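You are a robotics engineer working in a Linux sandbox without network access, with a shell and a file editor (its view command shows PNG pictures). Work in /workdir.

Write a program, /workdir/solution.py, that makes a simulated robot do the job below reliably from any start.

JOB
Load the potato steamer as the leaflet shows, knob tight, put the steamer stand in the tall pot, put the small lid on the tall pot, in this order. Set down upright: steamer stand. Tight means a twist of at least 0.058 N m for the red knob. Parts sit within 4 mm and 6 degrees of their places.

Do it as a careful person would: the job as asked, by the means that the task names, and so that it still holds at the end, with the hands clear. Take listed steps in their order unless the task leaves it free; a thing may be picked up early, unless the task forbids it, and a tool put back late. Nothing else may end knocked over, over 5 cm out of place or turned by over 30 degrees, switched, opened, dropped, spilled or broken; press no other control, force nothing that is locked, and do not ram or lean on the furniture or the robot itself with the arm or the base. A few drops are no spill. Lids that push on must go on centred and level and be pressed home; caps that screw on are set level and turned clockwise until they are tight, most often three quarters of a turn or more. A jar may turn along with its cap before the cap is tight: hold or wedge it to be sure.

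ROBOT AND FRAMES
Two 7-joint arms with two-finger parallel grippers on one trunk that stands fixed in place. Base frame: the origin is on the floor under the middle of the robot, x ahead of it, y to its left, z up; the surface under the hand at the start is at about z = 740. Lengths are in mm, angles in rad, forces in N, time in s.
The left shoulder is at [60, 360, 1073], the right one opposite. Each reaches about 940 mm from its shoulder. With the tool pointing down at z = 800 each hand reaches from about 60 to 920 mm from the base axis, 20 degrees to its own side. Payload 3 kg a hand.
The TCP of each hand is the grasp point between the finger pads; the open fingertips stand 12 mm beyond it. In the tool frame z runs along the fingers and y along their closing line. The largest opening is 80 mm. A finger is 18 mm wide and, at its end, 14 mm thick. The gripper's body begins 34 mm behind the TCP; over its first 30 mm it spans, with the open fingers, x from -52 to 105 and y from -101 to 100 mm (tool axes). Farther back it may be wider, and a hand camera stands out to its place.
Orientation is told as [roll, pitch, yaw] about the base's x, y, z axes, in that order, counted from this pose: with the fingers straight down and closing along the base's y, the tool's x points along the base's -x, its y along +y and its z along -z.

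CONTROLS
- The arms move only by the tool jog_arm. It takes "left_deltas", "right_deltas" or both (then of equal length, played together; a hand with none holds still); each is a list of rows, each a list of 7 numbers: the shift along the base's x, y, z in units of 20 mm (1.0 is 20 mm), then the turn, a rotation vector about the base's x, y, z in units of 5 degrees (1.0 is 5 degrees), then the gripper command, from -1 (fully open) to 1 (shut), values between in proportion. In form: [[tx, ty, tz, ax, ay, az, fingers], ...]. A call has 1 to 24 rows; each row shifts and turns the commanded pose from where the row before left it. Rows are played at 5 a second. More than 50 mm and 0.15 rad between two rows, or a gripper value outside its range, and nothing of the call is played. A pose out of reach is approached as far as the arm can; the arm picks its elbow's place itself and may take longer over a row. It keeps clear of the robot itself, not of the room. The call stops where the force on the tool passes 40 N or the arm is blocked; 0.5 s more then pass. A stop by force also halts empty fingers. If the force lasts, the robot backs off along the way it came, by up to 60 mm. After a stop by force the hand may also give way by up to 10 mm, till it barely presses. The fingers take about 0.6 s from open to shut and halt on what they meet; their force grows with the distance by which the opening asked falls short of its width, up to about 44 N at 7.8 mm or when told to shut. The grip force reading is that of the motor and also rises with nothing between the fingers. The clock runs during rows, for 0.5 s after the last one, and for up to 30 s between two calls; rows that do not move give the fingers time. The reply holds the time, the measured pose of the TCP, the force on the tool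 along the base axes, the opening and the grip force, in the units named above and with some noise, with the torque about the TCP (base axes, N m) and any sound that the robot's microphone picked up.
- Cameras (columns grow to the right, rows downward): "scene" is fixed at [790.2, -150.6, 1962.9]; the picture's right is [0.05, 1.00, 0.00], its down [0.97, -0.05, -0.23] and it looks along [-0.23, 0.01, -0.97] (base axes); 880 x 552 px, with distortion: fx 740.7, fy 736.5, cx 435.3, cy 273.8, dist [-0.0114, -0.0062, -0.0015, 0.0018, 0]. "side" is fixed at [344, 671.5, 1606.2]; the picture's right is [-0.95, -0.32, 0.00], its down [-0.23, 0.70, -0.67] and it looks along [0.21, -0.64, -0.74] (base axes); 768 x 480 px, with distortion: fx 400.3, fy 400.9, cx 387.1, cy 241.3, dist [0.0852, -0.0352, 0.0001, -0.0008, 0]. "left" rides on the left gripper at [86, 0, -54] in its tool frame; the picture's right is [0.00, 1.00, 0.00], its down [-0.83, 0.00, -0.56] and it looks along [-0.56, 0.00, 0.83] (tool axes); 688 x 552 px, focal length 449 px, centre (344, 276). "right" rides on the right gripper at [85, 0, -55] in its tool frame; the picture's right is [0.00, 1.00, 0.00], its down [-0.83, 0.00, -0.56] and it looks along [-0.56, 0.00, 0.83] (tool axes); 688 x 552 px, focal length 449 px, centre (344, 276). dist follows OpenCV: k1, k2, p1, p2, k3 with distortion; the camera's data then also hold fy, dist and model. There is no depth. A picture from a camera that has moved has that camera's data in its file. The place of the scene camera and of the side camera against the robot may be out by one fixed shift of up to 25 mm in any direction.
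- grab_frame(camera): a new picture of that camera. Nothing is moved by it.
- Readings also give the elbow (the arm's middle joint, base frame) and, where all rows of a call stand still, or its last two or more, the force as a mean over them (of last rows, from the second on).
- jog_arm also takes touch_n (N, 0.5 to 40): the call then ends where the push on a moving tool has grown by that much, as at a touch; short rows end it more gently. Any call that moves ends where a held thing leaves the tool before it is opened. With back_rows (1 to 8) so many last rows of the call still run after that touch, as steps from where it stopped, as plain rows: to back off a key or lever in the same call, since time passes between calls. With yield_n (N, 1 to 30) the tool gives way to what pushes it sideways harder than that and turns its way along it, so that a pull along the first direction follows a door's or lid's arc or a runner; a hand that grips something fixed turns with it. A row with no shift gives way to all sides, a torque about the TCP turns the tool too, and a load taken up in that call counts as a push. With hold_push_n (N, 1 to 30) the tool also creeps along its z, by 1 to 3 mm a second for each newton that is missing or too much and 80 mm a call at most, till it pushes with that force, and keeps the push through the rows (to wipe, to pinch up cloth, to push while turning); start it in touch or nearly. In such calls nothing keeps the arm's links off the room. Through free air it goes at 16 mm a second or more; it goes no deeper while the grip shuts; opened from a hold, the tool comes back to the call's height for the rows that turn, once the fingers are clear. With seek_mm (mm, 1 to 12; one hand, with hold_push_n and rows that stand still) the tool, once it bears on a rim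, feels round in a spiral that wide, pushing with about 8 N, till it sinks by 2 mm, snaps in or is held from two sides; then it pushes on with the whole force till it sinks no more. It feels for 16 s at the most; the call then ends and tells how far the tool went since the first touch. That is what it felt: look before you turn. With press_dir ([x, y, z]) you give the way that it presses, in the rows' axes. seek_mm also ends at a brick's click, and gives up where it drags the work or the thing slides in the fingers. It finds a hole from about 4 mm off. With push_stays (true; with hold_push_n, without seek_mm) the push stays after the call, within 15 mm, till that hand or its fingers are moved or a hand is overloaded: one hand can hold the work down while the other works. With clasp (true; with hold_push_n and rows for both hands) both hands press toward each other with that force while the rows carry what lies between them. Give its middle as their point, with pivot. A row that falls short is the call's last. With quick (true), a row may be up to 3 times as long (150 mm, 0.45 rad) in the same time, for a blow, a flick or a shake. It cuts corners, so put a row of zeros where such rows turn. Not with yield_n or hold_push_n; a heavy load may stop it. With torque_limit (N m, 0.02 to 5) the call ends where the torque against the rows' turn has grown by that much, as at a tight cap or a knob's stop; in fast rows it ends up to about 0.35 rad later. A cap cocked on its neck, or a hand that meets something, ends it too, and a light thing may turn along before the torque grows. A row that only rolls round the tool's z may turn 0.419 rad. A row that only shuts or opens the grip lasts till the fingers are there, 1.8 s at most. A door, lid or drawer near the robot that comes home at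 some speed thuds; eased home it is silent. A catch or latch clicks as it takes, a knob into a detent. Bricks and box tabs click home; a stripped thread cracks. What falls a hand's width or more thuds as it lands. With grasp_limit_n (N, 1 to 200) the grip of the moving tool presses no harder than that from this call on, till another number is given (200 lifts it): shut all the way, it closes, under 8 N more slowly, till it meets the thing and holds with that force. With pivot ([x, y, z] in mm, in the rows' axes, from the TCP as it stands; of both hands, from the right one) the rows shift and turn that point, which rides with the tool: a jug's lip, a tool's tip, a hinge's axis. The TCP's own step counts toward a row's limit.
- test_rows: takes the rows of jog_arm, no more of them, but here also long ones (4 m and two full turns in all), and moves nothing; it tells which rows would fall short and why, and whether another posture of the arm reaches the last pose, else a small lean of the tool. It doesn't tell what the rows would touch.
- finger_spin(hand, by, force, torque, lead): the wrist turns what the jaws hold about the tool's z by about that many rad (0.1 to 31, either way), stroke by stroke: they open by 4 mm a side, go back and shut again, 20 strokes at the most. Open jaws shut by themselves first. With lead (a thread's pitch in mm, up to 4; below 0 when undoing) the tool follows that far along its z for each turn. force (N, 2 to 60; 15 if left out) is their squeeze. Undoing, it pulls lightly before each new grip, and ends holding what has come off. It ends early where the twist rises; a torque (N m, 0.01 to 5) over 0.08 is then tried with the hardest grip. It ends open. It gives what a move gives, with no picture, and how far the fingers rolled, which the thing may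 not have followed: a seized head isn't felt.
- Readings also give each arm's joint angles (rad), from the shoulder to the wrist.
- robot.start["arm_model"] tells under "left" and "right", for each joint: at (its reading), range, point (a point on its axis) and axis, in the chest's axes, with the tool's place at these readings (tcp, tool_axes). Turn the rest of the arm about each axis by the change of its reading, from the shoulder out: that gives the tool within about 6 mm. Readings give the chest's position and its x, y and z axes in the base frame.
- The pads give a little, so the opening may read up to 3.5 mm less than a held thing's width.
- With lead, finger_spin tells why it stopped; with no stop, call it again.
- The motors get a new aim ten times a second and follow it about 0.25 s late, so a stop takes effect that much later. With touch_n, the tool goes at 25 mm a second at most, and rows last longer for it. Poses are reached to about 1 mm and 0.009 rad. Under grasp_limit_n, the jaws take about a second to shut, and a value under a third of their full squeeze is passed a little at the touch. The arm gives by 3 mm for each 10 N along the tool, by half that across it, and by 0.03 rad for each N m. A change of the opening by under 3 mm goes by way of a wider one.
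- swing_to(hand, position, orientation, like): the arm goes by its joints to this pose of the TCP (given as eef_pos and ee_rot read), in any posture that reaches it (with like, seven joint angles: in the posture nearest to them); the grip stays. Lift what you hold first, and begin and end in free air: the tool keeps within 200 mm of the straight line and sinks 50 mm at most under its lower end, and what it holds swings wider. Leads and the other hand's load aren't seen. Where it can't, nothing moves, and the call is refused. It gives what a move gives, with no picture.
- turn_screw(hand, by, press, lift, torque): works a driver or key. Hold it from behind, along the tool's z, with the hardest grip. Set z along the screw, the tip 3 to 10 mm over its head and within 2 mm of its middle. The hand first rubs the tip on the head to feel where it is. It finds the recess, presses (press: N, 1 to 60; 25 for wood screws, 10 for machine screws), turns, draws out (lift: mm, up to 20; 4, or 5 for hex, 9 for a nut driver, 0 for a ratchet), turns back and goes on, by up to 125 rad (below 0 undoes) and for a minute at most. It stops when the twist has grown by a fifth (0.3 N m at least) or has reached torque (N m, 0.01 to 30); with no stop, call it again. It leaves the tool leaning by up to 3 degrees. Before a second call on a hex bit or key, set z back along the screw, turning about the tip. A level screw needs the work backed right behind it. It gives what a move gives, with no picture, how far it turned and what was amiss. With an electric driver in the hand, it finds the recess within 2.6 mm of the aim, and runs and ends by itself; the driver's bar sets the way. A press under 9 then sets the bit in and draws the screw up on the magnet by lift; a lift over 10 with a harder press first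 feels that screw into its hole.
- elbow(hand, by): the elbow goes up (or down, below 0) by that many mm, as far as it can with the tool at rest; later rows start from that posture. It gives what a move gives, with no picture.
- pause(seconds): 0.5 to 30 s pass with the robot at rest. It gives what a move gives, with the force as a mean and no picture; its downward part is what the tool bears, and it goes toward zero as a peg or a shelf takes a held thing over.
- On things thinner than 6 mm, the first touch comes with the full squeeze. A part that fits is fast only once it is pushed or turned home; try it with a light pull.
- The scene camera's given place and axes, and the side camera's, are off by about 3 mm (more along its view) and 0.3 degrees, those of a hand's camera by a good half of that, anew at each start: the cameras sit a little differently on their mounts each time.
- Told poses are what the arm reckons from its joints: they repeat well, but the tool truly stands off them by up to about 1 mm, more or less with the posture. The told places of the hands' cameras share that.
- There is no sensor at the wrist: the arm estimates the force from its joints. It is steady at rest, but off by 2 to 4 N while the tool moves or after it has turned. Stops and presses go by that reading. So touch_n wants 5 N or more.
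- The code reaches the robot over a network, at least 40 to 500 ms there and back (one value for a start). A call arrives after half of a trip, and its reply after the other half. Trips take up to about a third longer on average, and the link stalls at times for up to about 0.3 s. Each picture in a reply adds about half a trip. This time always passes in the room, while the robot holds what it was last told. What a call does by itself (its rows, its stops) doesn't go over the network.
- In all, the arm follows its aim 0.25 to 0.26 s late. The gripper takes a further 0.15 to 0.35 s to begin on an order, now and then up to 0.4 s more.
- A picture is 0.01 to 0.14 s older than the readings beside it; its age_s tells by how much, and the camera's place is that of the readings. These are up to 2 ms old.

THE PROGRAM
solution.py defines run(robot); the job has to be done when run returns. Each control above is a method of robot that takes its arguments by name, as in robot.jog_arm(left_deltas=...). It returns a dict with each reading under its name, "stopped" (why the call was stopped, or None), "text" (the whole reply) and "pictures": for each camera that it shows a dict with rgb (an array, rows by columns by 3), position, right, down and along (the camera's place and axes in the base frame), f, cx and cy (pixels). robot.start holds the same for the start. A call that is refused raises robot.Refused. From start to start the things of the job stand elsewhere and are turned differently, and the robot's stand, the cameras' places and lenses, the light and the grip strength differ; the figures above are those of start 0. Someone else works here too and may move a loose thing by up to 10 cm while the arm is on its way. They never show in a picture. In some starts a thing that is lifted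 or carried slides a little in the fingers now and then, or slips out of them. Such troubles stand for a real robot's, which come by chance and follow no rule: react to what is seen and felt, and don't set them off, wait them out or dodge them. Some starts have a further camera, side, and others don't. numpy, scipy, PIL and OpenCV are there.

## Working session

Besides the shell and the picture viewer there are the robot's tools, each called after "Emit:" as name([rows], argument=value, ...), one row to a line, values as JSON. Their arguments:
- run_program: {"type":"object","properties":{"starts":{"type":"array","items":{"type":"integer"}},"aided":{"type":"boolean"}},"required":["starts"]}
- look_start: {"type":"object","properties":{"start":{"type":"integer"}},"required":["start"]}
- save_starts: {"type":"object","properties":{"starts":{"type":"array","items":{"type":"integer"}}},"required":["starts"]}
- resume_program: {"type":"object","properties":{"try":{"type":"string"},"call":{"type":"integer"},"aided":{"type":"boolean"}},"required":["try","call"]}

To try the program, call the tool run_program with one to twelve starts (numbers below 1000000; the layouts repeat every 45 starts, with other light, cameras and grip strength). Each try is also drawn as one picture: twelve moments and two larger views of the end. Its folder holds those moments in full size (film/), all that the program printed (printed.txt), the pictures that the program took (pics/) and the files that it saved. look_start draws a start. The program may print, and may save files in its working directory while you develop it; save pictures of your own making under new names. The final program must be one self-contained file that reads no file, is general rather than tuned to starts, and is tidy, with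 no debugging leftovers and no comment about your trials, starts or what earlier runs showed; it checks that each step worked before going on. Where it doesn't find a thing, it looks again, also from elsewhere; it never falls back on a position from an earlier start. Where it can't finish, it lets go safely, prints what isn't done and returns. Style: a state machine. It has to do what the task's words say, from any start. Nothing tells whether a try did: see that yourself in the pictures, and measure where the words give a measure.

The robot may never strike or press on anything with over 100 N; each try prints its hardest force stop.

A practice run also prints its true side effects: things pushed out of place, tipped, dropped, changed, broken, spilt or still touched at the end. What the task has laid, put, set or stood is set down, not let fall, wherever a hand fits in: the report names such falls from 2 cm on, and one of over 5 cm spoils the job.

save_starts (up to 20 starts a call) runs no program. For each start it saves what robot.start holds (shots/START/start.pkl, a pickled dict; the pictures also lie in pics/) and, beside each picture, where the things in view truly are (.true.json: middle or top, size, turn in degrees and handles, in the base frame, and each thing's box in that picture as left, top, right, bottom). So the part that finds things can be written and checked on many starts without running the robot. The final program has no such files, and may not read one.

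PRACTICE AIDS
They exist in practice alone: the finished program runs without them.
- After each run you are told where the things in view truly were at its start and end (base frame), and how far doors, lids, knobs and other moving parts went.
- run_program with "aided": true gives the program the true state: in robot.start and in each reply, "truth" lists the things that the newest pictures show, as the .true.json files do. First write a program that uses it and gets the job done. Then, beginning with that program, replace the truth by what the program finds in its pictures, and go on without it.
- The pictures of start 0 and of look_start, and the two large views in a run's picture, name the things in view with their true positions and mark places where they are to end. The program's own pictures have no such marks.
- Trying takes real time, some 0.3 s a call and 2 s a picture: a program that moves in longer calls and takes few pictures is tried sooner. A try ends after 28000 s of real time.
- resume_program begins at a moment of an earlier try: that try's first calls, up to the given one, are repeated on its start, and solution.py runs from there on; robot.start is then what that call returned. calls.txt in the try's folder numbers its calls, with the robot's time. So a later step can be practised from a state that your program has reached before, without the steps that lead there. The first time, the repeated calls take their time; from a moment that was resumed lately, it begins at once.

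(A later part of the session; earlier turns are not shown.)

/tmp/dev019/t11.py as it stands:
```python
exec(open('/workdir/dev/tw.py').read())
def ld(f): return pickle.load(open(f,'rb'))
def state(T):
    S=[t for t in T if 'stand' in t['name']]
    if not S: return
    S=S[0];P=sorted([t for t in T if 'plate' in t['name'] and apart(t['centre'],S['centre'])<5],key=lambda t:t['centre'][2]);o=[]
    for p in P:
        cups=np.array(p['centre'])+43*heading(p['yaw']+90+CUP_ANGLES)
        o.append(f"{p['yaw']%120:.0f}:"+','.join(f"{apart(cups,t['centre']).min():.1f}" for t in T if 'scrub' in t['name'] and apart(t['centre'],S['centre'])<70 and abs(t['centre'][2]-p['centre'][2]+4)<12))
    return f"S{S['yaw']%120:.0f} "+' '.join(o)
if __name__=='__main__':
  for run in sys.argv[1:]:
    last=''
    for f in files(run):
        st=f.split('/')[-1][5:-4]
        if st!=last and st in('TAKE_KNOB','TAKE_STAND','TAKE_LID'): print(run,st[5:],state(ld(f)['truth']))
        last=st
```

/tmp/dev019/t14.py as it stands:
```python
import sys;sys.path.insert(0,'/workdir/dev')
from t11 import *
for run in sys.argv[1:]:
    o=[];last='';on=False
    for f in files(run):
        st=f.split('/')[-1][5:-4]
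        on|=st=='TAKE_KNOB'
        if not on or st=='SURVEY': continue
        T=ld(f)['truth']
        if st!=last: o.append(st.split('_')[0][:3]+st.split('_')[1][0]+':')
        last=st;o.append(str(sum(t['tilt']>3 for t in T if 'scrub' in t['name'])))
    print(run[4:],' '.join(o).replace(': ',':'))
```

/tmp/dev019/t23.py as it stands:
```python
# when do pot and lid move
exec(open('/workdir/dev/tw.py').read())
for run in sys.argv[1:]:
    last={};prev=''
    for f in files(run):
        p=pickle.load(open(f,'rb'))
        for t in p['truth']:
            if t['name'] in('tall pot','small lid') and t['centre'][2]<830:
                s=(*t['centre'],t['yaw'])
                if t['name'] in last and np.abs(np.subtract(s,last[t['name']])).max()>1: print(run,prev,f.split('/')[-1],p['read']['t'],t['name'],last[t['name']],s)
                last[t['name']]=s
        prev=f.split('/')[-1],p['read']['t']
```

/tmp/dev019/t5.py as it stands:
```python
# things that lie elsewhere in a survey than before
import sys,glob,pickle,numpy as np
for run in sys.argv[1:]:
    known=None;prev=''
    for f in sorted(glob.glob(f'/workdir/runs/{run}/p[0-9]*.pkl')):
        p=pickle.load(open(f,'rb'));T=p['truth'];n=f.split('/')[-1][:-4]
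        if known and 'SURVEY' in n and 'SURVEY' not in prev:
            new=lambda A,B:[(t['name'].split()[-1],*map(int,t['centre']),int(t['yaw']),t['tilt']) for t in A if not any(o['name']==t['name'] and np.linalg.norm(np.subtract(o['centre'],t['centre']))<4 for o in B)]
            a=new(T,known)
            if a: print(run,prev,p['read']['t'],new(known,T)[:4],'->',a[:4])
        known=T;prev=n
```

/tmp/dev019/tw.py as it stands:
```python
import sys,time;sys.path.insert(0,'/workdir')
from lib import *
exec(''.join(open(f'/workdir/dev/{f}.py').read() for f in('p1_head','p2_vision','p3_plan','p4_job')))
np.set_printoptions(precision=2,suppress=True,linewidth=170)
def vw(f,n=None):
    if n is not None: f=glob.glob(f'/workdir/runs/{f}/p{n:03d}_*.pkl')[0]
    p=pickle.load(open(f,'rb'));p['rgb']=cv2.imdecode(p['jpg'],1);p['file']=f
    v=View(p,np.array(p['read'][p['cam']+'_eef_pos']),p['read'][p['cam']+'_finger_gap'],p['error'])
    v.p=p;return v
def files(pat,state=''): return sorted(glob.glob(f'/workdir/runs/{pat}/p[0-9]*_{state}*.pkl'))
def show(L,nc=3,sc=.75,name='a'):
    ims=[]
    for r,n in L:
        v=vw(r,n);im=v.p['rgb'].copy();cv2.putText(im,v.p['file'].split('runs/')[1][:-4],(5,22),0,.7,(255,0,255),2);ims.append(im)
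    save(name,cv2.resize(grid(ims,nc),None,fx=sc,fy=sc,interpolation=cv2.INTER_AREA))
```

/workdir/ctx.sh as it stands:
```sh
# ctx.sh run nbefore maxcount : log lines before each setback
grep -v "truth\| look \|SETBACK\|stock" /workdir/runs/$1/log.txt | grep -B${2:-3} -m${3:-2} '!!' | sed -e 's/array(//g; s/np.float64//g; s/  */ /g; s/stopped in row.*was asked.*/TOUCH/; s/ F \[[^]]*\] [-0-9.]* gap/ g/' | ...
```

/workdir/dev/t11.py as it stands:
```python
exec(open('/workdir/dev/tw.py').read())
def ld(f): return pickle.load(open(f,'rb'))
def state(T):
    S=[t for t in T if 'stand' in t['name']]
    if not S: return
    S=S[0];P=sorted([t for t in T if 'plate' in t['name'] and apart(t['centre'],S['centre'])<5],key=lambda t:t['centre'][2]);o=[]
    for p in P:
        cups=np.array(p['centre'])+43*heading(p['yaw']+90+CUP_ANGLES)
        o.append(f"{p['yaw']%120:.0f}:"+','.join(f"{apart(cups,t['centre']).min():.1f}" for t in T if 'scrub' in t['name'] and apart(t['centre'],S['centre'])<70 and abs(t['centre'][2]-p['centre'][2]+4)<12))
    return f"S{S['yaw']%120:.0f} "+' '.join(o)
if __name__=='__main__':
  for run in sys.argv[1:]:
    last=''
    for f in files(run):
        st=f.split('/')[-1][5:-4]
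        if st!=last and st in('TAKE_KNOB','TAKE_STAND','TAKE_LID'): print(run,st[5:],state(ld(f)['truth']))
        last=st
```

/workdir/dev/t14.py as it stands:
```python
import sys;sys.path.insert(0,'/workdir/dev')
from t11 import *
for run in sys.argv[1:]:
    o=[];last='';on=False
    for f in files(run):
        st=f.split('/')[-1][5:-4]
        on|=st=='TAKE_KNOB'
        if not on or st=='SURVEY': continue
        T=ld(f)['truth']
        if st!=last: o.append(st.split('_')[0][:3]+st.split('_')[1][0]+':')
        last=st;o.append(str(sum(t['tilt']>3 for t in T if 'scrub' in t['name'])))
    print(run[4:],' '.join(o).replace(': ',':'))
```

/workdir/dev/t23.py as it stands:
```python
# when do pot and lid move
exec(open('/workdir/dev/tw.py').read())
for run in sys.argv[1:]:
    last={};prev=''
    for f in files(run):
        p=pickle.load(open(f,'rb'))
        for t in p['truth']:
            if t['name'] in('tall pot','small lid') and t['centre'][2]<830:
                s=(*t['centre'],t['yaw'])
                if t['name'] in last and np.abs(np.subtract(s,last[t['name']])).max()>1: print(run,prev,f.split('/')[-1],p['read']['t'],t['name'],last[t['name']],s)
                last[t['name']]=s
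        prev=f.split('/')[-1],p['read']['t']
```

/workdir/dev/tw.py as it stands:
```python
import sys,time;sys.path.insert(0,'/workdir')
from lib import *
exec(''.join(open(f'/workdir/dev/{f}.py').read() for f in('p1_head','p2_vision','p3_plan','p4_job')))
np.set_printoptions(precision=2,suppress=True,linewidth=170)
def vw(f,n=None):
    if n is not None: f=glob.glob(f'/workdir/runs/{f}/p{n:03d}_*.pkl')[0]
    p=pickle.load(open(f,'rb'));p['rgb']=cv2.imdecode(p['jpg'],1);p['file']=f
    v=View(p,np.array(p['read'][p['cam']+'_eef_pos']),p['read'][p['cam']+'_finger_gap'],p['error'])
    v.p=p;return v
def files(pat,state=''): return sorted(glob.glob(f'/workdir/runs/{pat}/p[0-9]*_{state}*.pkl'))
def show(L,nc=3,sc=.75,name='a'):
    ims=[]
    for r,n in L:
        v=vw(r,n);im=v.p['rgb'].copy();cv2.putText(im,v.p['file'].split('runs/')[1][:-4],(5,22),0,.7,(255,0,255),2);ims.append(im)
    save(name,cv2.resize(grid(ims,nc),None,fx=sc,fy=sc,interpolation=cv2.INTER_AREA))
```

Emit:
run_program(starts=[136,185,231,279,325,381,427,473,519,565,611,658], aided=true)

```text
start 136: the program ran to its end; ended at 849 s after 468 calls; force stops 0; side effects: none; picture: runs/026_start136/film.png
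truly, at the start (base frame, mm): steamer stand middle [591.0, 64.0, 819.0], turned 17.0 degrees; steaming plate middle [460.0, 415.0, 765.0], turned -90.0 degrees; scrubbed potato middle [443.0, -60.0, 758.0], turned -177.0 degrees; scrubbed potato middle [424.0, -4.0, 754.0], turned -153.0 degrees; scrubbed potato middle [358.0, -148.0, 754.0], turned -114.0 degrees; steaming plate middle [460.0, 245.0, 765.0], turned -90.0 degrees; scrubbed potato middle [412.0, 102.0, 754.0], turned -174.0 degrees; scrubbed potato middle [460.0, -125.0, 758.0], turned -82.0 degrees; scrubbed potato middle [521.0, -187.0, 758.0], turned 68.0 degrees; steaming plate middle [620.0, 415.0, 765.0], turned -90.0 degrees; scrubbed potato middle [360.0, -13.0, 754.0], turned 112.0 degrees; scrubbed potato middle [377.0, -230.0, 754.0], turned -67.0 degrees; scrubbed potato middle [711.0, 78.0, 754.0], turned -20.0 degrees; red knob middle [683.0, 205.0, 757.0], turned -101.0 degrees; tall pot middle [568.0, -365.0, 824.0], turned -98.0 degrees; small lid middle [670.0, -140.0, 771.0], turned -90.0 degrees
truly, at the end (base frame, mm): steamer stand middle [568.0, -364.0, 823.0], turned -34.0 degrees; steaming plate middle [568.0, -364.0, 869.0], turned -80.0 degrees; scrubbed potato middle [552.0, -405.0, 781.0], turned 121.0 degrees; scrubbed potato middle [543.0, -333.0, 823.0], turned -134.0 degrees; scrubbed potato middle [609.0, -357.0, 823.0], turned -155.0 degrees; steaming plate middle [569.0, -364.0, 785.0], turned -81.0 degrees; scrubbed potato middle [544.0, -331.0, 780.0], turned 104.0 degrees; scrubbed potato middle [541.0, -330.0, 864.0], turned -134.0 degrees; scrubbed potato middle [554.0, -405.0, 864.0], turned 19.0 degrees; steaming plate middle [568.0, -364.0, 827.0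], turned 159.0 degrees; scrubbed potato middle [608.0, -358.0, 864.0], turned 82.0 degrees; scrubbed potato middle [552.0, -405.0, 823.0], turned 170.0 degrees; scrubbed potato middle [611.0, -359.0, 781.0], turned -62.0 degrees; red knob middle [568.0, -364.0, 903.0], turned -171.0 degrees; tall pot middle [568.0, -365.0, 824.0], turned -98.0 degrees; small lid middle [568.0, -364.0, 932.0], turned -90.0 degrees
Could not tighten the knob: the knob is not where it was expected.
The knob is tight, with a twist of about 0.24 N m.
The steamer is loaded and in the pot, and the lid is on.

start 185: the program ran to its end; ended at 1051 s after 495 calls; force stops 0; side effects: none; picture: runs/026_start185/film.png
truly, at the start (base frame, mm): steamer stand middle [695.0, 60.0, 819.0], turned -90.0 degrees; steaming plate middle [593.0, 424.0, 765.0], turned -89.0 degrees; scrubbed potato middle [517.0, 42.0, 754.0], turned -16.0 degrees; scrubbed potato middle [653.0, -134.0, 758.0], turned 109.0 degrees; scrubbed potato middle [563.0, -163.0, 758.0], turned -177.0 degrees; steaming plate middle [597.0, 254.0, 765.0], turned -89.0 degrees; scrubbed potato middle [670.0, -73.0, 758.0], turned -3.0 degrees; scrubbed potato middle [528.0, 133.0, 754.0], turned 3.0 degrees; scrubbed potato middle [575.0, 26.0, 754.0], turned 79.0 degrees; steaming plate middle [761.0, 387.0, 765.0], turned -178.0 degrees; scrubbed potato middle [793.0, 100.0, 754.0], turned 125.0 degrees; scrubbed potato middle [856.0, 75.0, 754.0], turned 75.0 degrees; scrubbed potato middle [503.0, -171.0, 754.0], turned 86.0 degrees; red knob middle [728.0, 150.0, 753.0], turned -102.0 degrees; tall pot middle [689.0, -404.0, 824.0], turned 161.0 degrees; small lid middle [820.0, -140.0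, 771.0], turned -90.0 degrees
truly, at the end (base frame, mm): steamer stand middle [687.0, -405.0, 823.0], turned -125.0 degrees; steaming plate middle [686.0, -405.0, 869.0], turned 172.0 degrees; scrubbed potato middle [653.0, -377.0, 864.0], turned -46.0 degrees; scrubbed potato middle [679.0, -445.0, 864.0], turned 38.0 degrees; scrubbed potato middle [729.0, -387.0, 864.0], turned 150.0 degrees; steaming plate middle [687.0, -405.0, 785.0], turned -68.0 degrees; scrubbed potato middle [655.0, -376.0, 823.0], turned -26.0 degrees; scrubbed potato middle [679.0, -447.0, 823.0], turned -85.0 degrees; scrubbed potato middle [728.0, -388.0, 781.0], turned 74.0 degrees; steaming plate middle [686.0, -405.0, 827.0], turned -71.0 degrees; scrubbed potato middle [681.0, -448.0, 781.0], turned 127.0 degrees; scrubbed potato middle [653.0, -379.0, 781.0], turned 75.0 degrees; scrubbed potato middle [726.0, -391.0, 822.0], turned 81.0 degrees; red knob middle [687.0, -405.0, 903.0], turned 153.0 degrees; tall pot middle [689.0, -404.0, 824.0], turned 161.0 degrees; small lid middle [689.0, -405.0, 932.0], turned -40.0 degrees
The knob is tight, with a twist of about 0.13 N m.
The steamer is loaded and in the pot, and the lid is on.

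start 231: the program ran to its end; ended at 790 s after 457 calls; force stops 0; side effects: none; picture: runs/026_start231/film.png
truly, at the start (base frame, mm): steamer stand middle [555.0, 51.0, 819.0], turned -93.0 degrees; steaming plate middle [460.0, 415.0, 765.0], turned -90.0 degrees; scrubbed potato middle [382.0, 71.0, 754.0], turned 111.0 degrees; scrubbed potato middle [389.0, -249.0, 754.0], turned 7.0 degrees; scrubbed potato middle [536.0, -256.0, 754.0], turned 8.0 degrees; steaming plate middle [460.0, 245.0, 765.0], turned -90.0 degrees; scrubbed potato middle [460.0, -73.0, 758.0], turned -129.0 degrees; scrubbed potato middle [351.0, -105.0, 754.0], turned 102.0 degrees; scrubbed potato middle [417.0, -157.0, 758.0], turned 66.0 degrees; steaming plate middle [620.0, 415.0, 765.0], turned -90.0 degrees; scrubbed potato middle [527.0, -145.0, 758.0], turned 128.0 degrees; scrubbed potato middle [665.0, 20.0, 754.0], turned 145.0 degrees; scrubbed potato middle [406.0, -3.0, 754.0], turned -152.0 degrees; red knob middle [635.0, 209.0, 757.0], turned 34.0 degrees; tall pot middle [560.0, -435.0, 824.0], turned 97.0 degrees; small lid middle [692.0, -156.0, 771.0], turned 8.0 degrees
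truly, at the end (base frame, mm): steamer stand middle [559.0, -434.0, 823.0], turned -111.0 degrees; steaming plate middle [559.0, -435.0, 869.0], turned -168.0 degrees; scrubbed potato middle [518.0, -425.0, 781.0], turned 91.0 degrees; scrubbed potato middle [570.0, -477.0, 823.0], turned -53.0 degrees; scrubbed potato middle [519.0, -422.0, 864.0], turned -43.0 degrees; steaming plate middle [559.0, -435.0, 785.0], turned -166.0 degrees; scrubbed potato middle [590.0, -404.0, 781.0], turned -77.0 degrees; scrubbed potato middle [591.0, -406.0, 864.0], turned 92.0 degrees; scrubbed potato middle [519.0, -424.0, 823.0], turned 117.0 degrees; steaming plate middle [560.0, -435.0, 827.0], turned -165.0 degrees; scrubbed potato middle [571.0, -478.0, 864.0], turned 98.0 degrees; scrubbed potato middle [569.0, -477.0, 781.0], turned 117.0 degrees; scrubbed potato middle [592.0, -405.0, 823.0], turned -170.0 degrees; red knob middle [559.0, -434.0, 903.0], turned 1.0 degrees; tall pot middle [560.0, -435.0, 824.0], turned 97.0 degrees; small lid middle [560.0, -434.0, 932.0], turned 9.0 degrees
The knob is tight, with a twist of about 0.34 N m.
The steamer is loaded and in the pot, and the lid is on.

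start 279: the program ran to its end; ended at 934 s after 509 calls; force stops 0; side effects: none; picture: runs/026_start279/film.png
truly, at the start (base frame, mm): steamer stand middle [448.0, 43.0, 819.0], turned -91.0 degrees; steaming plate middle [425.0, 526.0, 763.0], turned 37.0 degrees; scrubbed potato middle [273.0, 102.0, 754.0], turned -161.0 degrees; scrubbed potato middle [331.0, 104.0, 754.0], turned -67.0 degrees; scrubbed potato middle [419.0, -126.0, 758.0], turned -156.0 degrees; steaming plate middle [364.0, 255.0, 765.0], turned -91.0 degrees; scrubbed potato middle [269.0, -286.0, 754.0], turned -143.0 degrees; scrubbed potato middle [380.0, -62.0, 758.0], turned 77.0 degrees; scrubbed potato middle [288.0, -18.0, 754.0], turned 103.0 degrees; steaming plate middle [527.0, 325.0, 765.0], turned -1.0 degrees; scrubbed potato middle [580.0, 111.0, 754.0], turned 113.0 degrees; scrubbed potato middle [285.0, 44.0, 754.0], turned -61.0 degrees; scrubbed potato middle [251.0, -82.0, 754.0], turned 65.0 degrees; red knob middle [603.0, 50.0, 753.0], turned -108.0 degrees; tall pot middle [451.0, -390.0, 824.0], turned -97.0 degrees; small lid middle [570.0, -140.0, 771.0], turned -90.0 degrees
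truly, at the end (base frame, mm): steamer stand middle [451.0, -390.0, 823.0], turned -119.0 degrees; steaming plate middle [451.0, -390.0, 869.0], turned 61.0 degrees; scrubbed potato middle [415.0, -368.0, 781.0], turned 152.0 degrees; scrubbed potato middle [490.0, -369.0, 781.0], turned -93.0 degrees; scrubbed potato middle [414.0, -369.0, 823.0], turned -153.0 degrees; steaming plate middle [452.0, -390.0, 785.0], turned 180.0 degrees; scrubbed potato middle [451.0, -434.0, 781.0], turned 122.0 degrees; scrubbed potato middle [452.0, -435.0, 823.0], turned 49.0 degrees; scrubbed potato middle [489.0, -369.0, 864.0], turned 170.0 degrees; steaming plate middle [452.0, -390.0, 827.0], turned -60.0 degrees; scrubbed potato middle [415.0, -370.0, 864.0], turned 96.0 degrees; scrubbed potato middle [490.0, -369.0, 823.0], turned -88.0 degrees; scrubbed potato middle [453.0, -436.0, 864.0], turned 37.0 degrees; red knob middle [451.0, -390.0, 903.0], turned 69.0 degrees; tall pot middle [451.0, -390.0, 824.0], turned -97.0 degrees; small lid middle [451.0, -390.0, 932.0], turned -90.0 degrees
Could not put the plate on the rod: the thing slipped out of the fingers.
The knob is tight, with a twist of about 0.32 N m.
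The steamer is loaded and in the pot, and the lid is on.

start 325: the program ran to its end; ended at 1034 s after 517 calls; force stops 0; side effects: none; picture: runs/026_start325/film.png
truly, at the start (base frame, mm): steamer stand middle [496.0, 46.0, 819.0], turned 77.0 degrees; steaming plate middle [545.0, 420.0, 765.0], turned -87.0 degrees; scrubbed potato middle [514.0, -75.0, 758.0], turned 88.0 degrees; scrubbed potato middle [665.0, 65.0, 754.0], turned 177.0 degrees; scrubbed potato middle [509.0, -178.0, 758.0], turned -178.0 degrees; steaming plate middle [656.0, 255.0, 765.0], turned 102.0 degrees; scrubbed potato middle [656.0, 118.0, 754.0], turned 150.0 degrees; scrubbed potato middle [604.0, 59.0, 754.0], turned 170.0 degrees; scrubbed potato middle [561.0, -180.0, 758.0], turned -37.0 degrees; steaming plate middle [705.0, 429.0, 765.0], turned -87.0 degrees; scrubbed potato middle [617.0, -79.0, 758.0], turned 10.0 degrees; scrubbed potato middle [769.0, 108.0, 754.0], turned 121.0 degrees; scrubbed potato middle [656.0, -10.0, 754.0], turned -154.0 degrees; red knob middle [784.0, 17.0, 753.0], turned 145.0 degrees; tall pot middle [658.0, -415.0, 824.0], turned -62.0 degrees; small lid middle [770.0, -140.0, 771.0], turned -90.0 degrees
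truly, at the end (base frame, mm): steamer stand middle [657.0, -414.0, 823.0], turned 46.0 degrees; steaming plate middle [657.0, -413.0, 827.0], turned -67.0 degrees; scrubbed potato middle [619.0, -393.0, 781.0], turned -22.0 degrees; scrubbed potato middle [656.0, -457.0, 864.0], turned 145.0 degrees; scrubbed potato middle [651.0, -457.0, 822.0], turned 104.0 degrees; steaming plate middle [657.0, -414.0, 785.0], turned 60.0 degrees; scrubbed potato middle [622.0, -392.0, 864.0], turned 121.0 degrees; scrubbed potato middle [694.0, -394.0, 864.0], turned 140.0 degrees; scrubbed potato middle [694.0, -392.0, 781.0], turned -97.0 degrees; steaming plate middle [657.0, -413.0, 869.0], turned -60.0 degrees; scrubbed potato middle [698.0, -394.0, 822.0], turned -27.0 degrees; scrubbed potato middle [657.0, -459.0, 781.0], turned 121.0 degrees; scrubbed potato middle [623.0, -388.0, 823.0], turned -106.0 degrees; red knob middle [657.0, -414.0, 903.0], turned -34.0 degrees; tall pot middle [658.0, -415.0, 824.0], turned -62.0 degrees; small lid middle [657.0, -415.0, 932.0], turned -90.0 degrees
The knob is tight, with a twist of about 0.14 N m.
The steamer is loaded and in the pot, and the lid is on.

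start 381: the program ran to its end; ended at 1005 s after 485 calls; force stops 0; side effects: none; picture: runs/026_start381/film.png
truly, at the start (base frame, mm): steamer stand middle [553.0, 62.0, 819.0], turned -91.0 degrees; steaming plate middle [468.0, 423.0, 765.0], turned -97.0 degrees; scrubbed potato middle [376.0, 38.0, 754.0], turned 32.0 degrees; scrubbed potato middle [396.0, -127.0, 758.0], turned 63.0 degrees; scrubbed potato middle [471.0, -234.0, 754.0], turned -163.0 degrees; steaming plate middle [561.0, 230.0, 765.0], turned -2.0 degrees; scrubbed potato middle [457.0, -6.0, 754.0], turned -88.0 degrees; scrubbed potato middle [694.0, -291.0, 754.0], turned 176.0 degrees; scrubbed potato middle [396.0, -188.0, 758.0], turned 86.0 degrees; steaming plate middle [627.0, 404.0, 765.0], turned -97.0 degrees; scrubbed potato middle [444.0, 85.0, 754.0], turned -46.0 degrees; scrubbed potato middle [663.0, 7.0, 754.0], turned 45.0 degrees; scrubbed potato middle [503.0, -128.0, 758.0], turned 172.0 degrees; red knob middle [668.0, 208.0, 757.0], turned 69.0 degrees; tall pot middle [507.0, -426.0, 824.0], turned 72.0 degrees; small lid middle [670.0, -140.0, 771.0], turned -90.0 degrees
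truly, at the end (base frame, mm): steamer stand middle [507.0, -427.0, 823.0], turned -114.0 degrees; steaming plate middle [508.0, -426.0, 869.0], turned -171.0 degrees; scrubbed potato middle [541.0, -400.0, 864.0], turned 38.0 degrees; scrubbed potato middle [467.0, -410.0, 823.0], turned 118.0 degrees; scrubbed potato middle [467.0, -410.0, 864.0], turned -146.0 degrees; steaming plate middle [508.0, -426.0, 785.0], turned -52.0 degrees; scrubbed potato middle [512.0, -469.0, 823.0], turned -111.0 degrees; scrubbed potato middle [513.0, -469.0, 864.0], turned 162.0 degrees; scrubbed potato middle [467.0, -410.0, 780.0], turned 95.0 degrees; steaming plate middle [508.0, -426.0, 827.0], turned -171.0 degrees; scrubbed potato middle [542.0, -401.0, 781.0], turned -79.0 degrees; scrubbed potato middle [514.0, -471.0, 781.0], turned 21.0 degrees; scrubbed potato middle [542.0, -399.0, 822.0], turned 144.0 degrees; red knob middle [507.0, -427.0, 903.0], turned 50.0 degrees; tall pot middle [507.0, -426.0, 824.0], turned 72.0 degrees; small lid middle [508.0, -426.0, 932.0], turned -90.0 degrees
Could not take a potato: the fingers met something beside the potato.
The knob is tight, with a twist of about 0.45 N m.
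The steamer is loaded and in the pot, and the lid is on.

start 427: the program ran to its end; ended at 910 s after 471 calls; force stops 0; side effects: none; picture: runs/026_start427/film.png
truly, at the start (base frame, mm): steamer stand middle [658.0, 24.0, 819.0], turned -84.0 degrees; steaming plate middle [539.0, 398.0, 765.0], turned 35.0 degrees; scrubbed potato middle [785.0, 44.0, 754.0], turned 9.0 degrees; scrubbed potato middle [477.0, -19.0, 754.0], turned -178.0 degrees; scrubbed potato middle [471.0, -363.0, 754.0], turned -135.0 degrees; steaming plate middle [567.0, 203.0, 765.0], turned -92.0 degrees; scrubbed potato middle [557.0, -165.0, 758.0], turned 80.0 degrees; scrubbed potato middle [518.0, 66.0, 754.0], turned -77.0 degrees; scrubbed potato middle [492.0, -214.0, 758.0], turned -61.0 degrees; steaming plate middle [733.0, 366.0, 765.0], turned -92.0 degrees; scrubbed potato middle [556.0, -32.0, 754.0], turned -9.0 degrees; scrubbed potato middle [763.0, -15.0, 754.0], turned -85.0 degrees; scrubbed potato middle [617.0, -199.0, 758.0], turned -20.0 degrees; red knob middle [714.0, 151.0, 757.0], turned 7.0 degrees; tall pot middle [698.0, -458.0, 824.0], turned 42.0 degrees; small lid middle [770.0, -190.0, 771.0], turned -90.0 degrees
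truly, at the end (base frame, mm): steamer stand middle [697.0, -459.0, 823.0], turned -114.0 degrees; steaming plate middle [696.0, -459.0, 869.0], turned -59.0 degrees; scrubbed potato middle [697.0, -503.0, 781.0], turned 28.0 degrees; scrubbed potato middle [733.0, -435.0, 864.0], turned 176.0 degrees; scrubbed potato middle [731.0, -437.0, 780.0], turned -79.0 degrees; steaming plate middle [696.0, -459.0, 785.0], turned -60.0 degrees; scrubbed potato middle [732.0, -436.0, 822.0], turned 33.0 degrees; scrubbed potato middle [695.0, -502.0, 823.0], turned -154.0 degrees; scrubbed potato middle [695.0, -501.0, 864.0], turned -142.0 degrees; steaming plate middle [696.0, -459.0, 827.0], turned -180.0 degrees; scrubbed potato middle [656.0, -438.0, 822.0], turned -66.0 degrees; scrubbed potato middle [659.0, -438.0, 781.0], turned -156.0 degrees; scrubbed potato middle [661.0, -436.0, 864.0], turned -57.0 degrees; red knob middle [697.0, -459.0, 903.0], turned 56.0 degrees; tall pot middle [698.0, -458.0, 824.0], turned 42.0 degrees; small lid middle [696.0, -459.0, 932.0], turned -90.0 degrees
Could not take a plate: the fingers shut to 0 mm, not 18 mm.
The knob is tight, with a twist of about 0.22 N m.
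The steamer is loaded and in the pot, and the lid is on.

start 473: the program ran to its end; ended at 1003 s after 504 calls; force stops 0; side effects: none; picture: runs/026_start473/film.png
truly, at the start (base frame, mm): steamer stand middle [678.0, 63.0, 819.0], turned 87.0 degrees; steaming plate middle [508.0, 424.0, 765.0], turned -89.0 degrees; scrubbed potato middle [527.0, -114.0, 758.0], turned 132.0 degrees; scrubbed potato middle [431.0, 81.0, 754.0], turned -89.0 degrees; scrubbed potato middle [431.0, 28.0, 754.0], turned 76.0 degrees; steaming plate middle [511.0, 254.0, 765.0], turned -89.0 degrees; scrubbed potato middle [559.0, -238.0, 754.0], turned 93.0 degrees; scrubbed potato middle [428.0, -262.0, 754.0], turned 77.0 degrees; scrubbed potato middle [456.0, -148.0, 758.0], turned -148.0 degrees; steaming plate middle [687.0, 399.0, 765.0], turned -8.0 degrees; scrubbed potato middle [449.0, -324.0, 754.0], turned -79.0 degrees; scrubbed potato middle [577.0, 11.0, 754.0], turned -132.0 degrees; scrubbed potato middle [401.0, -48.0, 754.0], turned 92.0 degrees; red knob middle [497.0, 122.0, 753.0], turned 165.0 degrees; tall pot middle [589.0, -419.0, 824.0], turned 177.0 degrees; small lid middle [727.0, -143.0, 771.0], turned -90.0 degrees
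truly, at the end (base frame, mm): steamer stand middle [587.0, -418.0, 823.0], turned 102.0 degrees; steaming plate middle [587.0, -418.0, 869.0], turned -16.0 degrees; scrubbed potato middle [601.0, -376.0, 781.0], turned 145.0 degrees; scrubbed potato middle [618.0, -450.0, 864.0], turned -127.0 degrees; scrubbed potato middle [601.0, -377.0, 864.0], turned 130.0 degrees; steaming plate middle [587.0, -418.0, 785.0], turned -17.0 degrees; scrubbed potato middle [546.0, -427.0, 822.0], turned 160.0 degrees; scrubbed potato middle [615.0, -448.0, 780.0], turned 27.0 degrees; scrubbed potato middle [602.0, -376.0, 823.0], turned -124.0 degrees; steaming plate middle [588.0, -418.0, 827.0], turned -18.0 degrees; scrubbed potato middle [545.0, -427.0, 781.0], turned -21.0 degrees; scrubbed potato middle [618.0, -449.0, 823.0], turned -120.0 degrees; scrubbed potato middle [547.0, -428.0, 864.0], turned 116.0 degrees; red knob middle [587.0, -418.0, 903.0], turned -26.0 degrees; tall pot middle [589.0, -419.0, 824.0], turned 177.0 degrees; small lid middle [588.0, -419.0, 932.0], turned -89.0 degrees
The knob is tight, with a twist of about 0.13 N m.
Could not take the lid: the fingers shut to 0 mm, not 39 mm.
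The steamer is loaded and in the pot, and the lid is on.

start 519: the program ran to its end; ended at 824 s after 440 calls; force stops 0; side effects: none; picture: runs/026_start519/film.png
truly, at the start (base frame, mm): steamer stand middle [495.0, 24.0, 819.0], turned -90.0 degrees; steaming plate middle [390.0, 375.0, 765.0], turned -90.0 degrees; scrubbed potato middle [432.0, -123.0, 758.0], turned 92.0 degrees; scrubbed potato middle [338.0, -4.0, 754.0], turned 171.0 degrees; scrubbed potato middle [392.0, -54.0, 754.0], turned -104.0 degrees; steaming plate middle [391.0, 205.0, 765.0], turned -90.0 degrees; scrubbed potato middle [313.0, -59.0, 754.0], turned 101.0 degrees; scrubbed potato middle [478.0, -169.0, 758.0], turned 111.0 degrees; scrubbed potato middle [380.0, -234.0, 758.0], turned 164.0 degrees; steaming plate middle [550.0, 376.0, 765.0], turned -90.0 degrees; scrubbed potato middle [657.0, 68.0, 754.0], turned 89.0 degrees; scrubbed potato middle [594.0, -50.0, 754.0], turned 71.0 degrees; scrubbed potato middle [313.0, -310.0, 754.0], turned -173.0 degrees; red knob middle [591.0, 38.0, 753.0], turned -58.0 degrees; tall pot middle [520.0, -435.0, 824.0], turned -178.0 degrees; small lid middle [620.0, -190.0, 771.0], turned -90.0 degrees
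truly, at the end (base frame, mm): steamer stand middle [520.0, -434.0, 823.0], turned -117.0 degrees; steaming plate middle [520.0, -435.0, 869.0], turned -56.0 degrees; scrubbed potato middle [480.0, -416.0, 781.0], turned 94.0 degrees; scrubbed potato middle [522.0, -478.0, 864.0], turned 144.0 degrees; scrubbed potato middle [522.0, -478.0, 823.0], turned -130.0 degrees; steaming plate middle [520.0, -435.0, 785.0], turned -176.0 degrees; scrubbed potato middle [481.0, -416.0, 823.0], turned 123.0 degrees; scrubbed potato middle [557.0, -412.0, 864.0], turned 94.0 degrees; scrubbed potato middle [556.0, -411.0, 822.0], turned 136.0 degrees; steaming plate middle [520.0, -435.0, 827.0], turned -176.0 degrees; scrubbed potato middle [558.0, -412.0, 781.0], turned 71.0 degrees; scrubbed potato middle [481.0, -414.0, 864.0], turned 103.0 degrees; scrubbed potato middle [521.0, -479.0, 781.0], turned 118.0 degrees; red knob middle [520.0, -434.0, 903.0], turned -81.0 degrees; tall pot middle [520.0, -435.0, 824.0], turned -178.0 degrees; small lid middle [521.0, -435.0, 932.0], turned -90.0 degrees
The knob is tight, with a twist of about 0.11 N m.
The steamer is loaded and in the pot, and the lid is on.

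start 565: the program ran to its end; ended at 835 s after 460 calls; force stops 0; side effects: none; picture: runs/026_start565/film.png
truly, at the start (base frame, mm): steamer stand middle [695.0, 60.0, 819.0], turned -90.0 degrees; steaming plate middle [584.0, 432.0, 765.0], turned 1.0 degrees; scrubbed potato middle [790.0, 18.0, 754.0], turned 172.0 degrees; scrubbed potato middle [601.0, 46.0, 754.0], turned -103.0 degrees; scrubbed potato middle [562.0, 108.0, 754.0], turned -100.0 degrees; steaming plate middle [610.0, 245.0, 765.0], turned -90.0 degrees; scrubbed potato middle [541.0, -6.0, 754.0], turned -170.0 degrees; scrubbed potato middle [819.0, 98.0, 754.0], turned -138.0 degrees; scrubbed potato middle [616.0, -190.0, 758.0], turned 84.0 degrees; steaming plate middle [776.0, 310.0, 765.0], turned -1.0 degrees; scrubbed potato middle [666.0, -115.0, 758.0], turned 176.0 degrees; scrubbed potato middle [606.0, -60.0, 758.0], turned -125.0 degrees; scrubbed potato middle [508.0, -207.0, 754.0], turned -171.0 degrees; red knob middle [504.0, 305.0, 753.0], turned 177.0 degrees; tall pot middle [673.0, -398.0, 824.0], turned 61.0 degrees; small lid middle [820.0, -140.0, 771.0], turned -90.0 degrees
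truly, at the end (base frame, mm): steamer stand middle [671.0, -398.0, 823.0], turned -101.0 degrees; steaming plate middle [671.0, -398.0, 869.0], turned -42.0 degrees; scrubbed potato middle [627.0, -392.0, 781.0], turned 117.0 degrees; scrubbed potato middle [685.0, -436.0, 781.0], turned -6.0 degrees; scrubbed potato middle [632.0, -390.0, 823.0], turned -91.0 degrees; steaming plate middle [671.0, -398.0, 785.0], turned -42.0 degrees; scrubbed potato middle [700.0, -363.0, 822.0], turned -49.0 degrees; scrubbed potato middle [702.0, -364.0, 780.0], turned 150.0 degrees; scrubbed potato middle [685.0, -438.0, 864.0], turned 125.0 degrees; steaming plate middle [671.0, -398.0, 827.0], turned -40.0 degrees; scrubbed potato middle [698.0, -367.0, 864.0], turned -174.0 degrees; scrubbed potato middle [688.0, -441.0, 823.0], turned -157.0 degrees; scrubbed potato middle [630.0, -389.0, 864.0], turned -58.0 degrees; red knob middle [671.0, -398.0, 903.0], turned 125.0 degrees; tall pot middle [673.0, -398.0, 824.0], turned 61.0 degrees; small lid middle [672.0, -400.0, 932.0], turned -30.0 degrees
The knob is tight, with a twist of about 0.18 N m.
The steamer is loaded and in the pot, and the lid is on.

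start 611: the program ran to its end; ended at 952 s after 523 calls; force stops 0; side effects: none; picture: runs/026_start611/film.png
truly, at the start (base frame, mm): steamer stand middle [645.0, 60.0, 819.0], turned -90.0 degrees; steaming plate middle [547.0, 422.0, 765.0], turned -90.0 degrees; scrubbed potato middle [542.0, 9.0, 754.0], turned -7.0 degrees; scrubbed potato middle [514.0, -91.0, 758.0], turned 20.0 degrees; scrubbed potato middle [455.0, -303.0, 754.0], turned 21.0 degrees; steaming plate middle [597.0, 238.0, 765.0], turned 114.0 degrees; scrubbed potato middle [481.0, 0.0, 754.0], turned -16.0 degrees; scrubbed potato middle [518.0, 76.0, 754.0], turned -5.0 degrees; scrubbed potato middle [783.0, 48.0, 754.0], turned -45.0 degrees; steaming plate middle [707.0, 423.0, 765.0], turned -90.0 degrees; scrubbed potato middle [799.0, -12.0, 754.0], turned 73.0 degrees; scrubbed potato middle [602.0, -126.0, 758.0], turned 130.0 degrees; scrubbed potato middle [512.0, -202.0, 758.0], turned 18.0 degrees; red knob middle [747.0, 125.0, 753.0], turned 122.0 degrees; tall pot middle [633.0, -347.0, 824.0], turned -89.0 degrees; small lid middle [770.0, -140.0, 771.0], turned -90.0 degrees
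truly, at the end (base frame, mm): steamer stand middle [633.0, -347.0, 823.0], turned -173.0 degrees; steaming plate middle [633.0, -346.0, 869.0], turned -112.0 degrees; scrubbed potato middle [597.0, -373.0, 823.0], turned -73.0 degrees; scrubbed potato middle [674.0, -361.0, 864.0], turned -72.0 degrees; scrubbed potato middle [626.0, -305.0, 781.0], turned -31.0 degrees; steaming plate middle [633.0, -347.0, 785.0], turned 8.0 degrees; scrubbed potato middle [671.0, -361.0, 822.0], turned -92.0 degrees; scrubbed potato middle [626.0, -304.0, 823.0], turned -89.0 degrees; scrubbed potato middle [672.0, -363.0, 781.0], turned 171.0 degrees; steaming plate middle [633.0, -346.0, 827.0], turned 128.0 degrees; scrubbed potato middle [597.0, -374.0, 781.0], turned 65.0 degrees; scrubbed potato middle [599.0, -375.0, 864.0], turned 15.0 degrees; scrubbed potato middle [627.0, -302.0, 864.0], turned -14.0 degrees; red knob middle [633.0, -347.0, 903.0], turned 95.0 degrees; tall pot middle [633.0, -347.0, 824.0], turned -89.0 degrees; small lid middle [631.0, -347.0, 932.0], turned -90.0 degrees
Could not tighten the knob: the knob is not where it was expected.
The knob is tight, with a twist of about 0.26 N m.
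The steamer is loaded and in the pot, and the lid is on.

start 658: the program ran to its end; ended at 770 s after 416 calls; force stops 0; side effects: none; picture: runs/026_start658/film.png
truly, at the start (base frame, mm): steamer stand middle [546.0, 65.0, 819.0], turned -87.0 degrees; steaming plate middle [442.0, 479.0, 765.0], turned 9.0 degrees; scrubbed potato middle [377.0, 44.0, 754.0], turned 33.0 degrees; scrubbed potato middle [435.0, 33.0, 754.0], turned 119.0 degrees; scrubbed potato middle [443.0, -226.0, 754.0], turned -84.0 degrees; steaming plate middle [460.0, 245.0, 765.0], turned -90.0 degrees; scrubbed potato middle [487.0, -64.0, 758.0], turned -114.0 degrees; scrubbed potato middle [702.0, 15.0, 754.0], turned -74.0 degrees; scrubbed potato middle [390.0, 112.0, 754.0], turned -173.0 degrees; steaming plate middle [620.0, 378.0, 765.0], turned -2.0 degrees; scrubbed potato middle [354.0, -36.0, 754.0], turned 176.0 degrees; scrubbed potato middle [378.0, -226.0, 754.0], turned 69.0 degrees; scrubbed potato middle [643.0, 118.0, 754.0], turned 97.0 degrees; red knob middle [618.0, 192.0, 757.0], turned -128.0 degrees; tall pot middle [571.0, -407.0, 824.0], turned 120.0 degrees; small lid middle [678.0, -144.0, 771.0], turned -90.0 degrees
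truly, at the end (base frame, mm): steamer stand middle [568.0, -406.0, 823.0], turned -114.0 degrees; steaming plate middle [569.0, -406.0, 869.0], turned -56.0 degrees; scrubbed potato middle [570.0, -450.0, 864.0], turned -44.0 degrees; scrubbed potato middle [574.0, -450.0, 781.0], turned 94.0 degrees; scrubbed potato middle [532.0, -385.0, 865.0], turned -71.0 degrees; steaming plate middle [569.0, -406.0, 785.0], turned -176.0 degrees; scrubbed potato middle [573.0, -447.0, 823.0], turned -135.0 degrees; scrubbed potato middle [529.0, -386.0, 781.0], turned -140.0 degrees; scrubbed potato middle [606.0, -383.0, 781.0], turned 169.0 degrees; steaming plate middle [569.0, -406.0, 827.0], turned -56.0 degrees; scrubbed potato middle [605.0, -380.0, 864.0], turned 167.0 degrees; scrubbed potato middle [531.0, -387.0, 822.0], turned 122.0 degrees; scrubbed potato middle [606.0, -383.0, 823.0], turned 49.0 degrees; red knob middle [568.0, -406.0, 903.0], turned -80.0 degrees; tall pot middle [571.0, -407.0, 824.0], turned 120.0 degrees; small lid middle [571.0, -407.0, 932.0], turned -90.0 degrees
The knob is tight, with a twist of about 0.20 N m.
The steamer is loaded and in the pot, and the lid is on.
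```

```bash
cd /workdir && R=$(cd runs; ls -d 026_start*); python3 dev/t5.py $R | cut -c1-220; python3 dev/t23.py $R| cut -c1-200; python3 dev/t14.py $R | sed 's/\([0-9]\)\( \1\)*/\1/g'; python3 dev/t11.py $R | grep LID | uniq; python3 dev/t11.py 026_start325; sh ctx.sh 026_start279 5 1 170;  sh ctx.sh 026_start381 5 1 170
```

```text
026_start279 p027_TAKE_PLATE 282.8 [('plate', 527, 325, 765, -1, 0)] -> [('plate', 505, 315, 765, -14, 0)]
026_start381 p020_TAKE_POTATO 208.7 [('potato', 396, -127, 758, 63, 0), ('potato', 396, -188, 758, 86, 0)] -> [('potato', 400, -131, 758, 62, 15), ('potato', 401, -190, 758, 86, 15)]
026_start427 p023_TAKE_PLATE 242.5 [('plate', 733, 366, 765, -92, 0)] -> [('plate', 688, 297, 765, -93, 0)]
026_start473 p077_TAKE_LID 930.4 [('lid', 727, -143, 771, -90, 0)] -> [('lid', 780, -197, 771, -89, 0)]
026_start473 ('p077_TAKE_LID.pkl', 913.7) p078_SURVEY.pkl 930.4 small lid (727.0, -143.0, 771.0, -90.0) (780.0, -197.0, 771.0, -89.0)
start136 TAKK:1 SETK:1 TIGK:1 3 INSS:3 TIGK:3 INSS:3 TAKS:3 LOWS:3 INSP:3 TAKL:3 SETL:3 INSL:3
start185 TAKK:2 SETK:2 TIGK:2 3 4 3 INSS:3 4 TAKS:4 LOWS:4 INSP:4 TAKL:4 SETL:4 INSL:4
start231 TAKK:0 SETK:0 TIGK:0 INSS:0 TAKS:0 LOWS:0 INSP:0 TAKL:0 SETL:0 INSL:0
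start279 TAKK:2 SETK:2 TIGK:2 INSS:2 TAKS:2 LOWS:2 INSP:2 TAKL:2 SETL:2 INSL:2
start325 TAKK:3 SETK:3 TIGK:3 2 5 4 INSS:4 TAKS:4 LOWS:4 INSP:4 TAKL:4 SETL:4 INSL:4
start381 TAKK:3 SETK:3 TIGK:3 INSS:3 TAKS:3 LOWS:3 INSP:3 TAKL:3 SETL:3 INSL:3
start427 TAKK:1 SETK:1 TIGK:4 5 4 5 6 INSS:6 TAKS:6 LOWS:6 INSP:6 TAKL:6 SETL:6 INSL:6
start473 TAKK:2 SETK:2 TIGK:4 3 4 INSS:4 TAKS:4 LOWS:4 INSP:4 TAKS:4 INSP:4 TAKL:4 SETL:4 INSL:4
start519 TAKK:1 SETK:1 TIGK:1 INSS:1 TAKS:1 LOWS:1 INSP:1 TAKL:1 SETL:1 INSL:1
start565 TAKK:3 SETK:3 TIGK:3 9 8 7 INSS:7 TAKS:7 LOWS:7 INSP:7 TAKL:7 SETL:7 INSL:7
start611 TAKK:0 SETK:0 TIGK:0 1 4 6 5 INSS:5 TIGK:5 INSS:5 TAKS:5 LOWS:5 INSP:5 TAKL:5 SETL:5 INSL:5
start658 TAKK:3 SETK:3 TIGK:3 INSS:3 TAKS:3 LOWS:3 INSP:3 TAKL:3 SETL:3 INSL:3
026_start136 LID S86 39:1.8,2.1,1.8 39:3.2,1.5,1.0 40:1.2,0.9,2.8
026_start185 LID S115 52:1.4,0.4,0.5 49:1.7,1.2,0.7 52:1.8,2.8,3.7
026_start231 LID S9 74:1.9,1.1,0.5 75:1.2,0.6,1.6 72:0.9,0.2,3.2
026_start279 LID S1 60:0.6,0.9,1.4 60:0.9,2.0,0.9 61:1.6,1.8,3.3
026_start325 LID S46 60:0.9,0.6,2.0 53:1.5,2.6,0.9 60:1.4,2.3,2.5
026_start381 LID S6 68:1.1,1.5,2.4 69:1.0,2.8,0.6 69:1.1,1.0,1.8
026_start427 LID S6 60:1.4,2.3,0.6 60:1.9,1.0,2.8 61:1.9,2.0,3.4
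026_start473 LID S102 103:1.7,2.0,0.7 102:0.1,1.3,1.6 104:1.6,2.2,1.8
026_start519 LID S3 64:1.4,2.6,2.3 64:1.0,0.4,0.4 64:1.0,1.7,2.2
026_start565 LID S19 78:3.5,3.0,3.0 80:3.4,2.5,3.5 78:1.1,2.0,1.1
026_start611 LID S67 8:1.2,0.9,2.2 8:2.2,2.2,1.2 8:1.6,2.5,1.4
026_start658 LID S6 64:2.3,1.8,1.7 64:2.1,0.7,1.7 64:2.3,2.7,2.0
026_start325 KNOB S77 91:0.2,0.4,1.2 84:1.8,3.2,0.9 90:2.7,1.0,1.7
026_start325 STAND S47 61:1.4,1.2,1.3 54:1.5,3.0,0.3 60:1.4,1.3,1.9
026_start325 LID S46 60:0.9,0.6,2.0 53:1.5,2.6,0.9 60:1.4,2.3,2.5
 268.9 move l 5 [526.4 325.8 802.5 0.1 44.7 40. ] g 49.8 0.0 [ -9 34 5 115 23 72 21] 
 270.6 feel l 5 [527.2 324.9 781.5 0.4 45.1 40.2] g 49.8 0.0 [ -9 37 5 114 23 70 20] 
 272.3 grip l 2 [527.2 325. 781.4 0.4 45. 40.2] g 16.6 27.3 [ -9 37 5 114 23 70 20] 
 272.3 plan Plan(cost=(-0.3373729023571387), hand='left', take=[526.7, 325. , 781.1, 0. , 45. , 40. ]), leave=[449. , 42.9, 840.1, 0. , 45. , 8.8]), opening=50.0)
 272.3 == THREAD_PLATE (1, 6, False, False)
 274.8 !! the thing slipped out of the fingers
 191.0 move r 8 [ 397.9 -184.1 954.6 -0.3 34.9 59.9] g 50.4 0.1 [ 31 0 4 136 -15 77 -18] 
 192.4 move r 3 [ 398.6 -183.3 832.7 -0.1 35.2 60. ] g 50.4 0.1 [ 33 16 1 137 -17 61 -13] 
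 193.9 find_potatoes [ 396. -187.5 756. ] [([ 395.5, -188.1, 756. ]), 0.9, (0.0), (0.0), 'err', [-0.5, -0.1]))]
 196.1 move r 2 [ 397.1 -184.6 786. 0.1 35. 60. ] g 50.4 0.1 [ 32 23 1 136 -19 55 -11] 
 198.2 feel r 5 [ 397.9 -184.1 767.1 0.2 34.8 60.1] g 50.4 0.1 [ 32 26 1 135 -19 52 -11] TOUCH
 198.2 !! the fingers met something beside the potato
```

```bash
cd /workdir && python3 - <<'E'
import sys;sys.path.insert(0,'/workdir/dev')
from t11 import *
last=None
for f in files('026_start325')[:52]:
    p=ld(f);s=state(p['truth'])
    if 'INSPECT' in f or 'THREAD' in f: print(f.split('/')[-1][:-4],p['read']['t'],s,p['stand'] and (p['stand'][0][:2],round(p['stand'][1],1)))
E
grep "== [AC]" runs/026_start325/log.txt; for s in 136 611; do sh ctx.sh 026_start$s 4 1 170; grep -B6 -m1 '!!' runs/026_start$s/log.txt | grep look; done
```

```text
p012_THREAD_PLATE 94.0 S77  (array([495.95,  46.68]), np.float64(-0.0))
p013_INSPECT_STAND 112.2 S76 90: (array([496.06,  46.72]), np.float64(-0.6))
p015_INSPECT_STAND 147.8 S76 90: (array([497.23,  47.7 ]), np.float64(60.7))
p018_INSPECT_STAND 178.9 S76 90:0.9 (array([497.75,  47.88]), np.float64(59.6))
p022_INSPECT_STAND 223.3 S76 90:0.9,1.8 (array([497.24,  48.27]), np.float64(59.2))
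p026_INSPECT_STAND 268.5 S76 90:1.4,0.9,1.8 (array([497.3,  47.8]), np.float64(59.4))
p028_THREAD_PLATE 287.3 S76 90:1.4,0.9,1.8 (array([497.29,  47.79]), np.float64(60.7))
p029_INSPECT_STAND 303.1 S77 90:1.4,0.9,0.9 90: (array([496.67,  47.42]), np.float64(60.8))
p033_INSPECT_STAND 348.7 S77 90:1.4,0.9,0.9 95:1.0 (array([497.45,  47.81]), np.float64(60.8))
p036_INSPECT_STAND 378.9 S77 90:1.4,0.9,0.9 95:0.7,0.8 (array([497.12,  48.06]), np.float64(64.2))
p039_INSPECT_STAND 410.2 S77 90:1.4,0.9,0.9 95:0.7,0.2,0.8 (array([496.53,  46.93]), np.float64(65.9))
p040_INSPECT_STAND 433.0 S77 91:1.0,0.4,1.2 99:1.2,0.4,3.6 (array([496.58,  46.79]), np.float64(65.8))
p041_INSPECT_STAND 451.8 S77 91:0.2,0.4,2.1 102:3.1,3.4,1.1 (array([496.27,  47.47]), np.float64(68.9))
p042_INSPECT_STAND 471.5 S77 91:0.2,0.4,1.2 84:1.8,3.2,0.5 (array([496.32,  48.07]), np.float64(72.5))
p044_THREAD_PLATE 490.8 S77 91:0.2,0.4,1.2 84:1.8,3.2,0.5 (array([496.59,  48.42]), np.float64(53.7))
p045_INSPECT_STAND 505.3 S77 91:0.2,0.4,1.2 84:1.8,3.2,0.9 90: (array([496.48,  48.66]), np.float64(53.8))
p048_INSPECT_STAND 534.3 S77 91:0.2,0.4,1.2 84:1.8,3.2,0.9 90:1.5 (array([497.44,  48.23]), np.float64(60.4))
p051_INSPECT_STAND 569.0 S77 91:0.2,0.4,1.2 84:1.8,3.2,0.9 90:1.5,1.5 (array([498.66,  48.71]), np.float64(60.2))
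  40.5 == CALIBRATE (0, 9, False, False)
 410.2 == ALIGN_PLATE (2, 3, False, False)
 433.0 == ALIGN_PLATE (2, 3, False, False)
 451.8 == ALIGN_PLATE (2, 3, False, False)
 601.1 == CENTRE_POTATO (3, 0, False, False)
 632.1 == ALIGN_PLATE (3, 0, False, False)
 652.3 == CENTRE_POTATO (3, 0, False, False)
 866.5 == CENTRE_POTATO (3, 0, True, False)
 885.1 == CENTRE_POTATO (3, 0, True, False)
 642.3 find_plates [591.2 63.3 844. ] [([591.7, 64.8, 843.5]), 0.51, (47.0), (0.2), 'err', [-0.3, 0.8]))]
 642.3 find_knobs [591.7 64.1 895. ] []
 642.3 find_knobs [591.7 64.1 889. ] []
 642.3 find_knobs [591.7 64.1 901. ] []
 642.3 !! the knob is not where it was expected
 642.3 look 67 left
 718.5 find_plates [641.3 49.8 844.1] [([640.7, 48.7, 842.9]), 0.65, (18.7), (0.2), 'err', [-0.3, 0.7]))]
 718.5 find_knobs [640.3 50.5 895.1] []
 718.5 find_knobs [640.3 50.5 889.1] []
 718.5 find_knobs [640.3 50.5 901.1] []
 718.5 !! the knob is not where it was expected
 718.5 look 70 left
```

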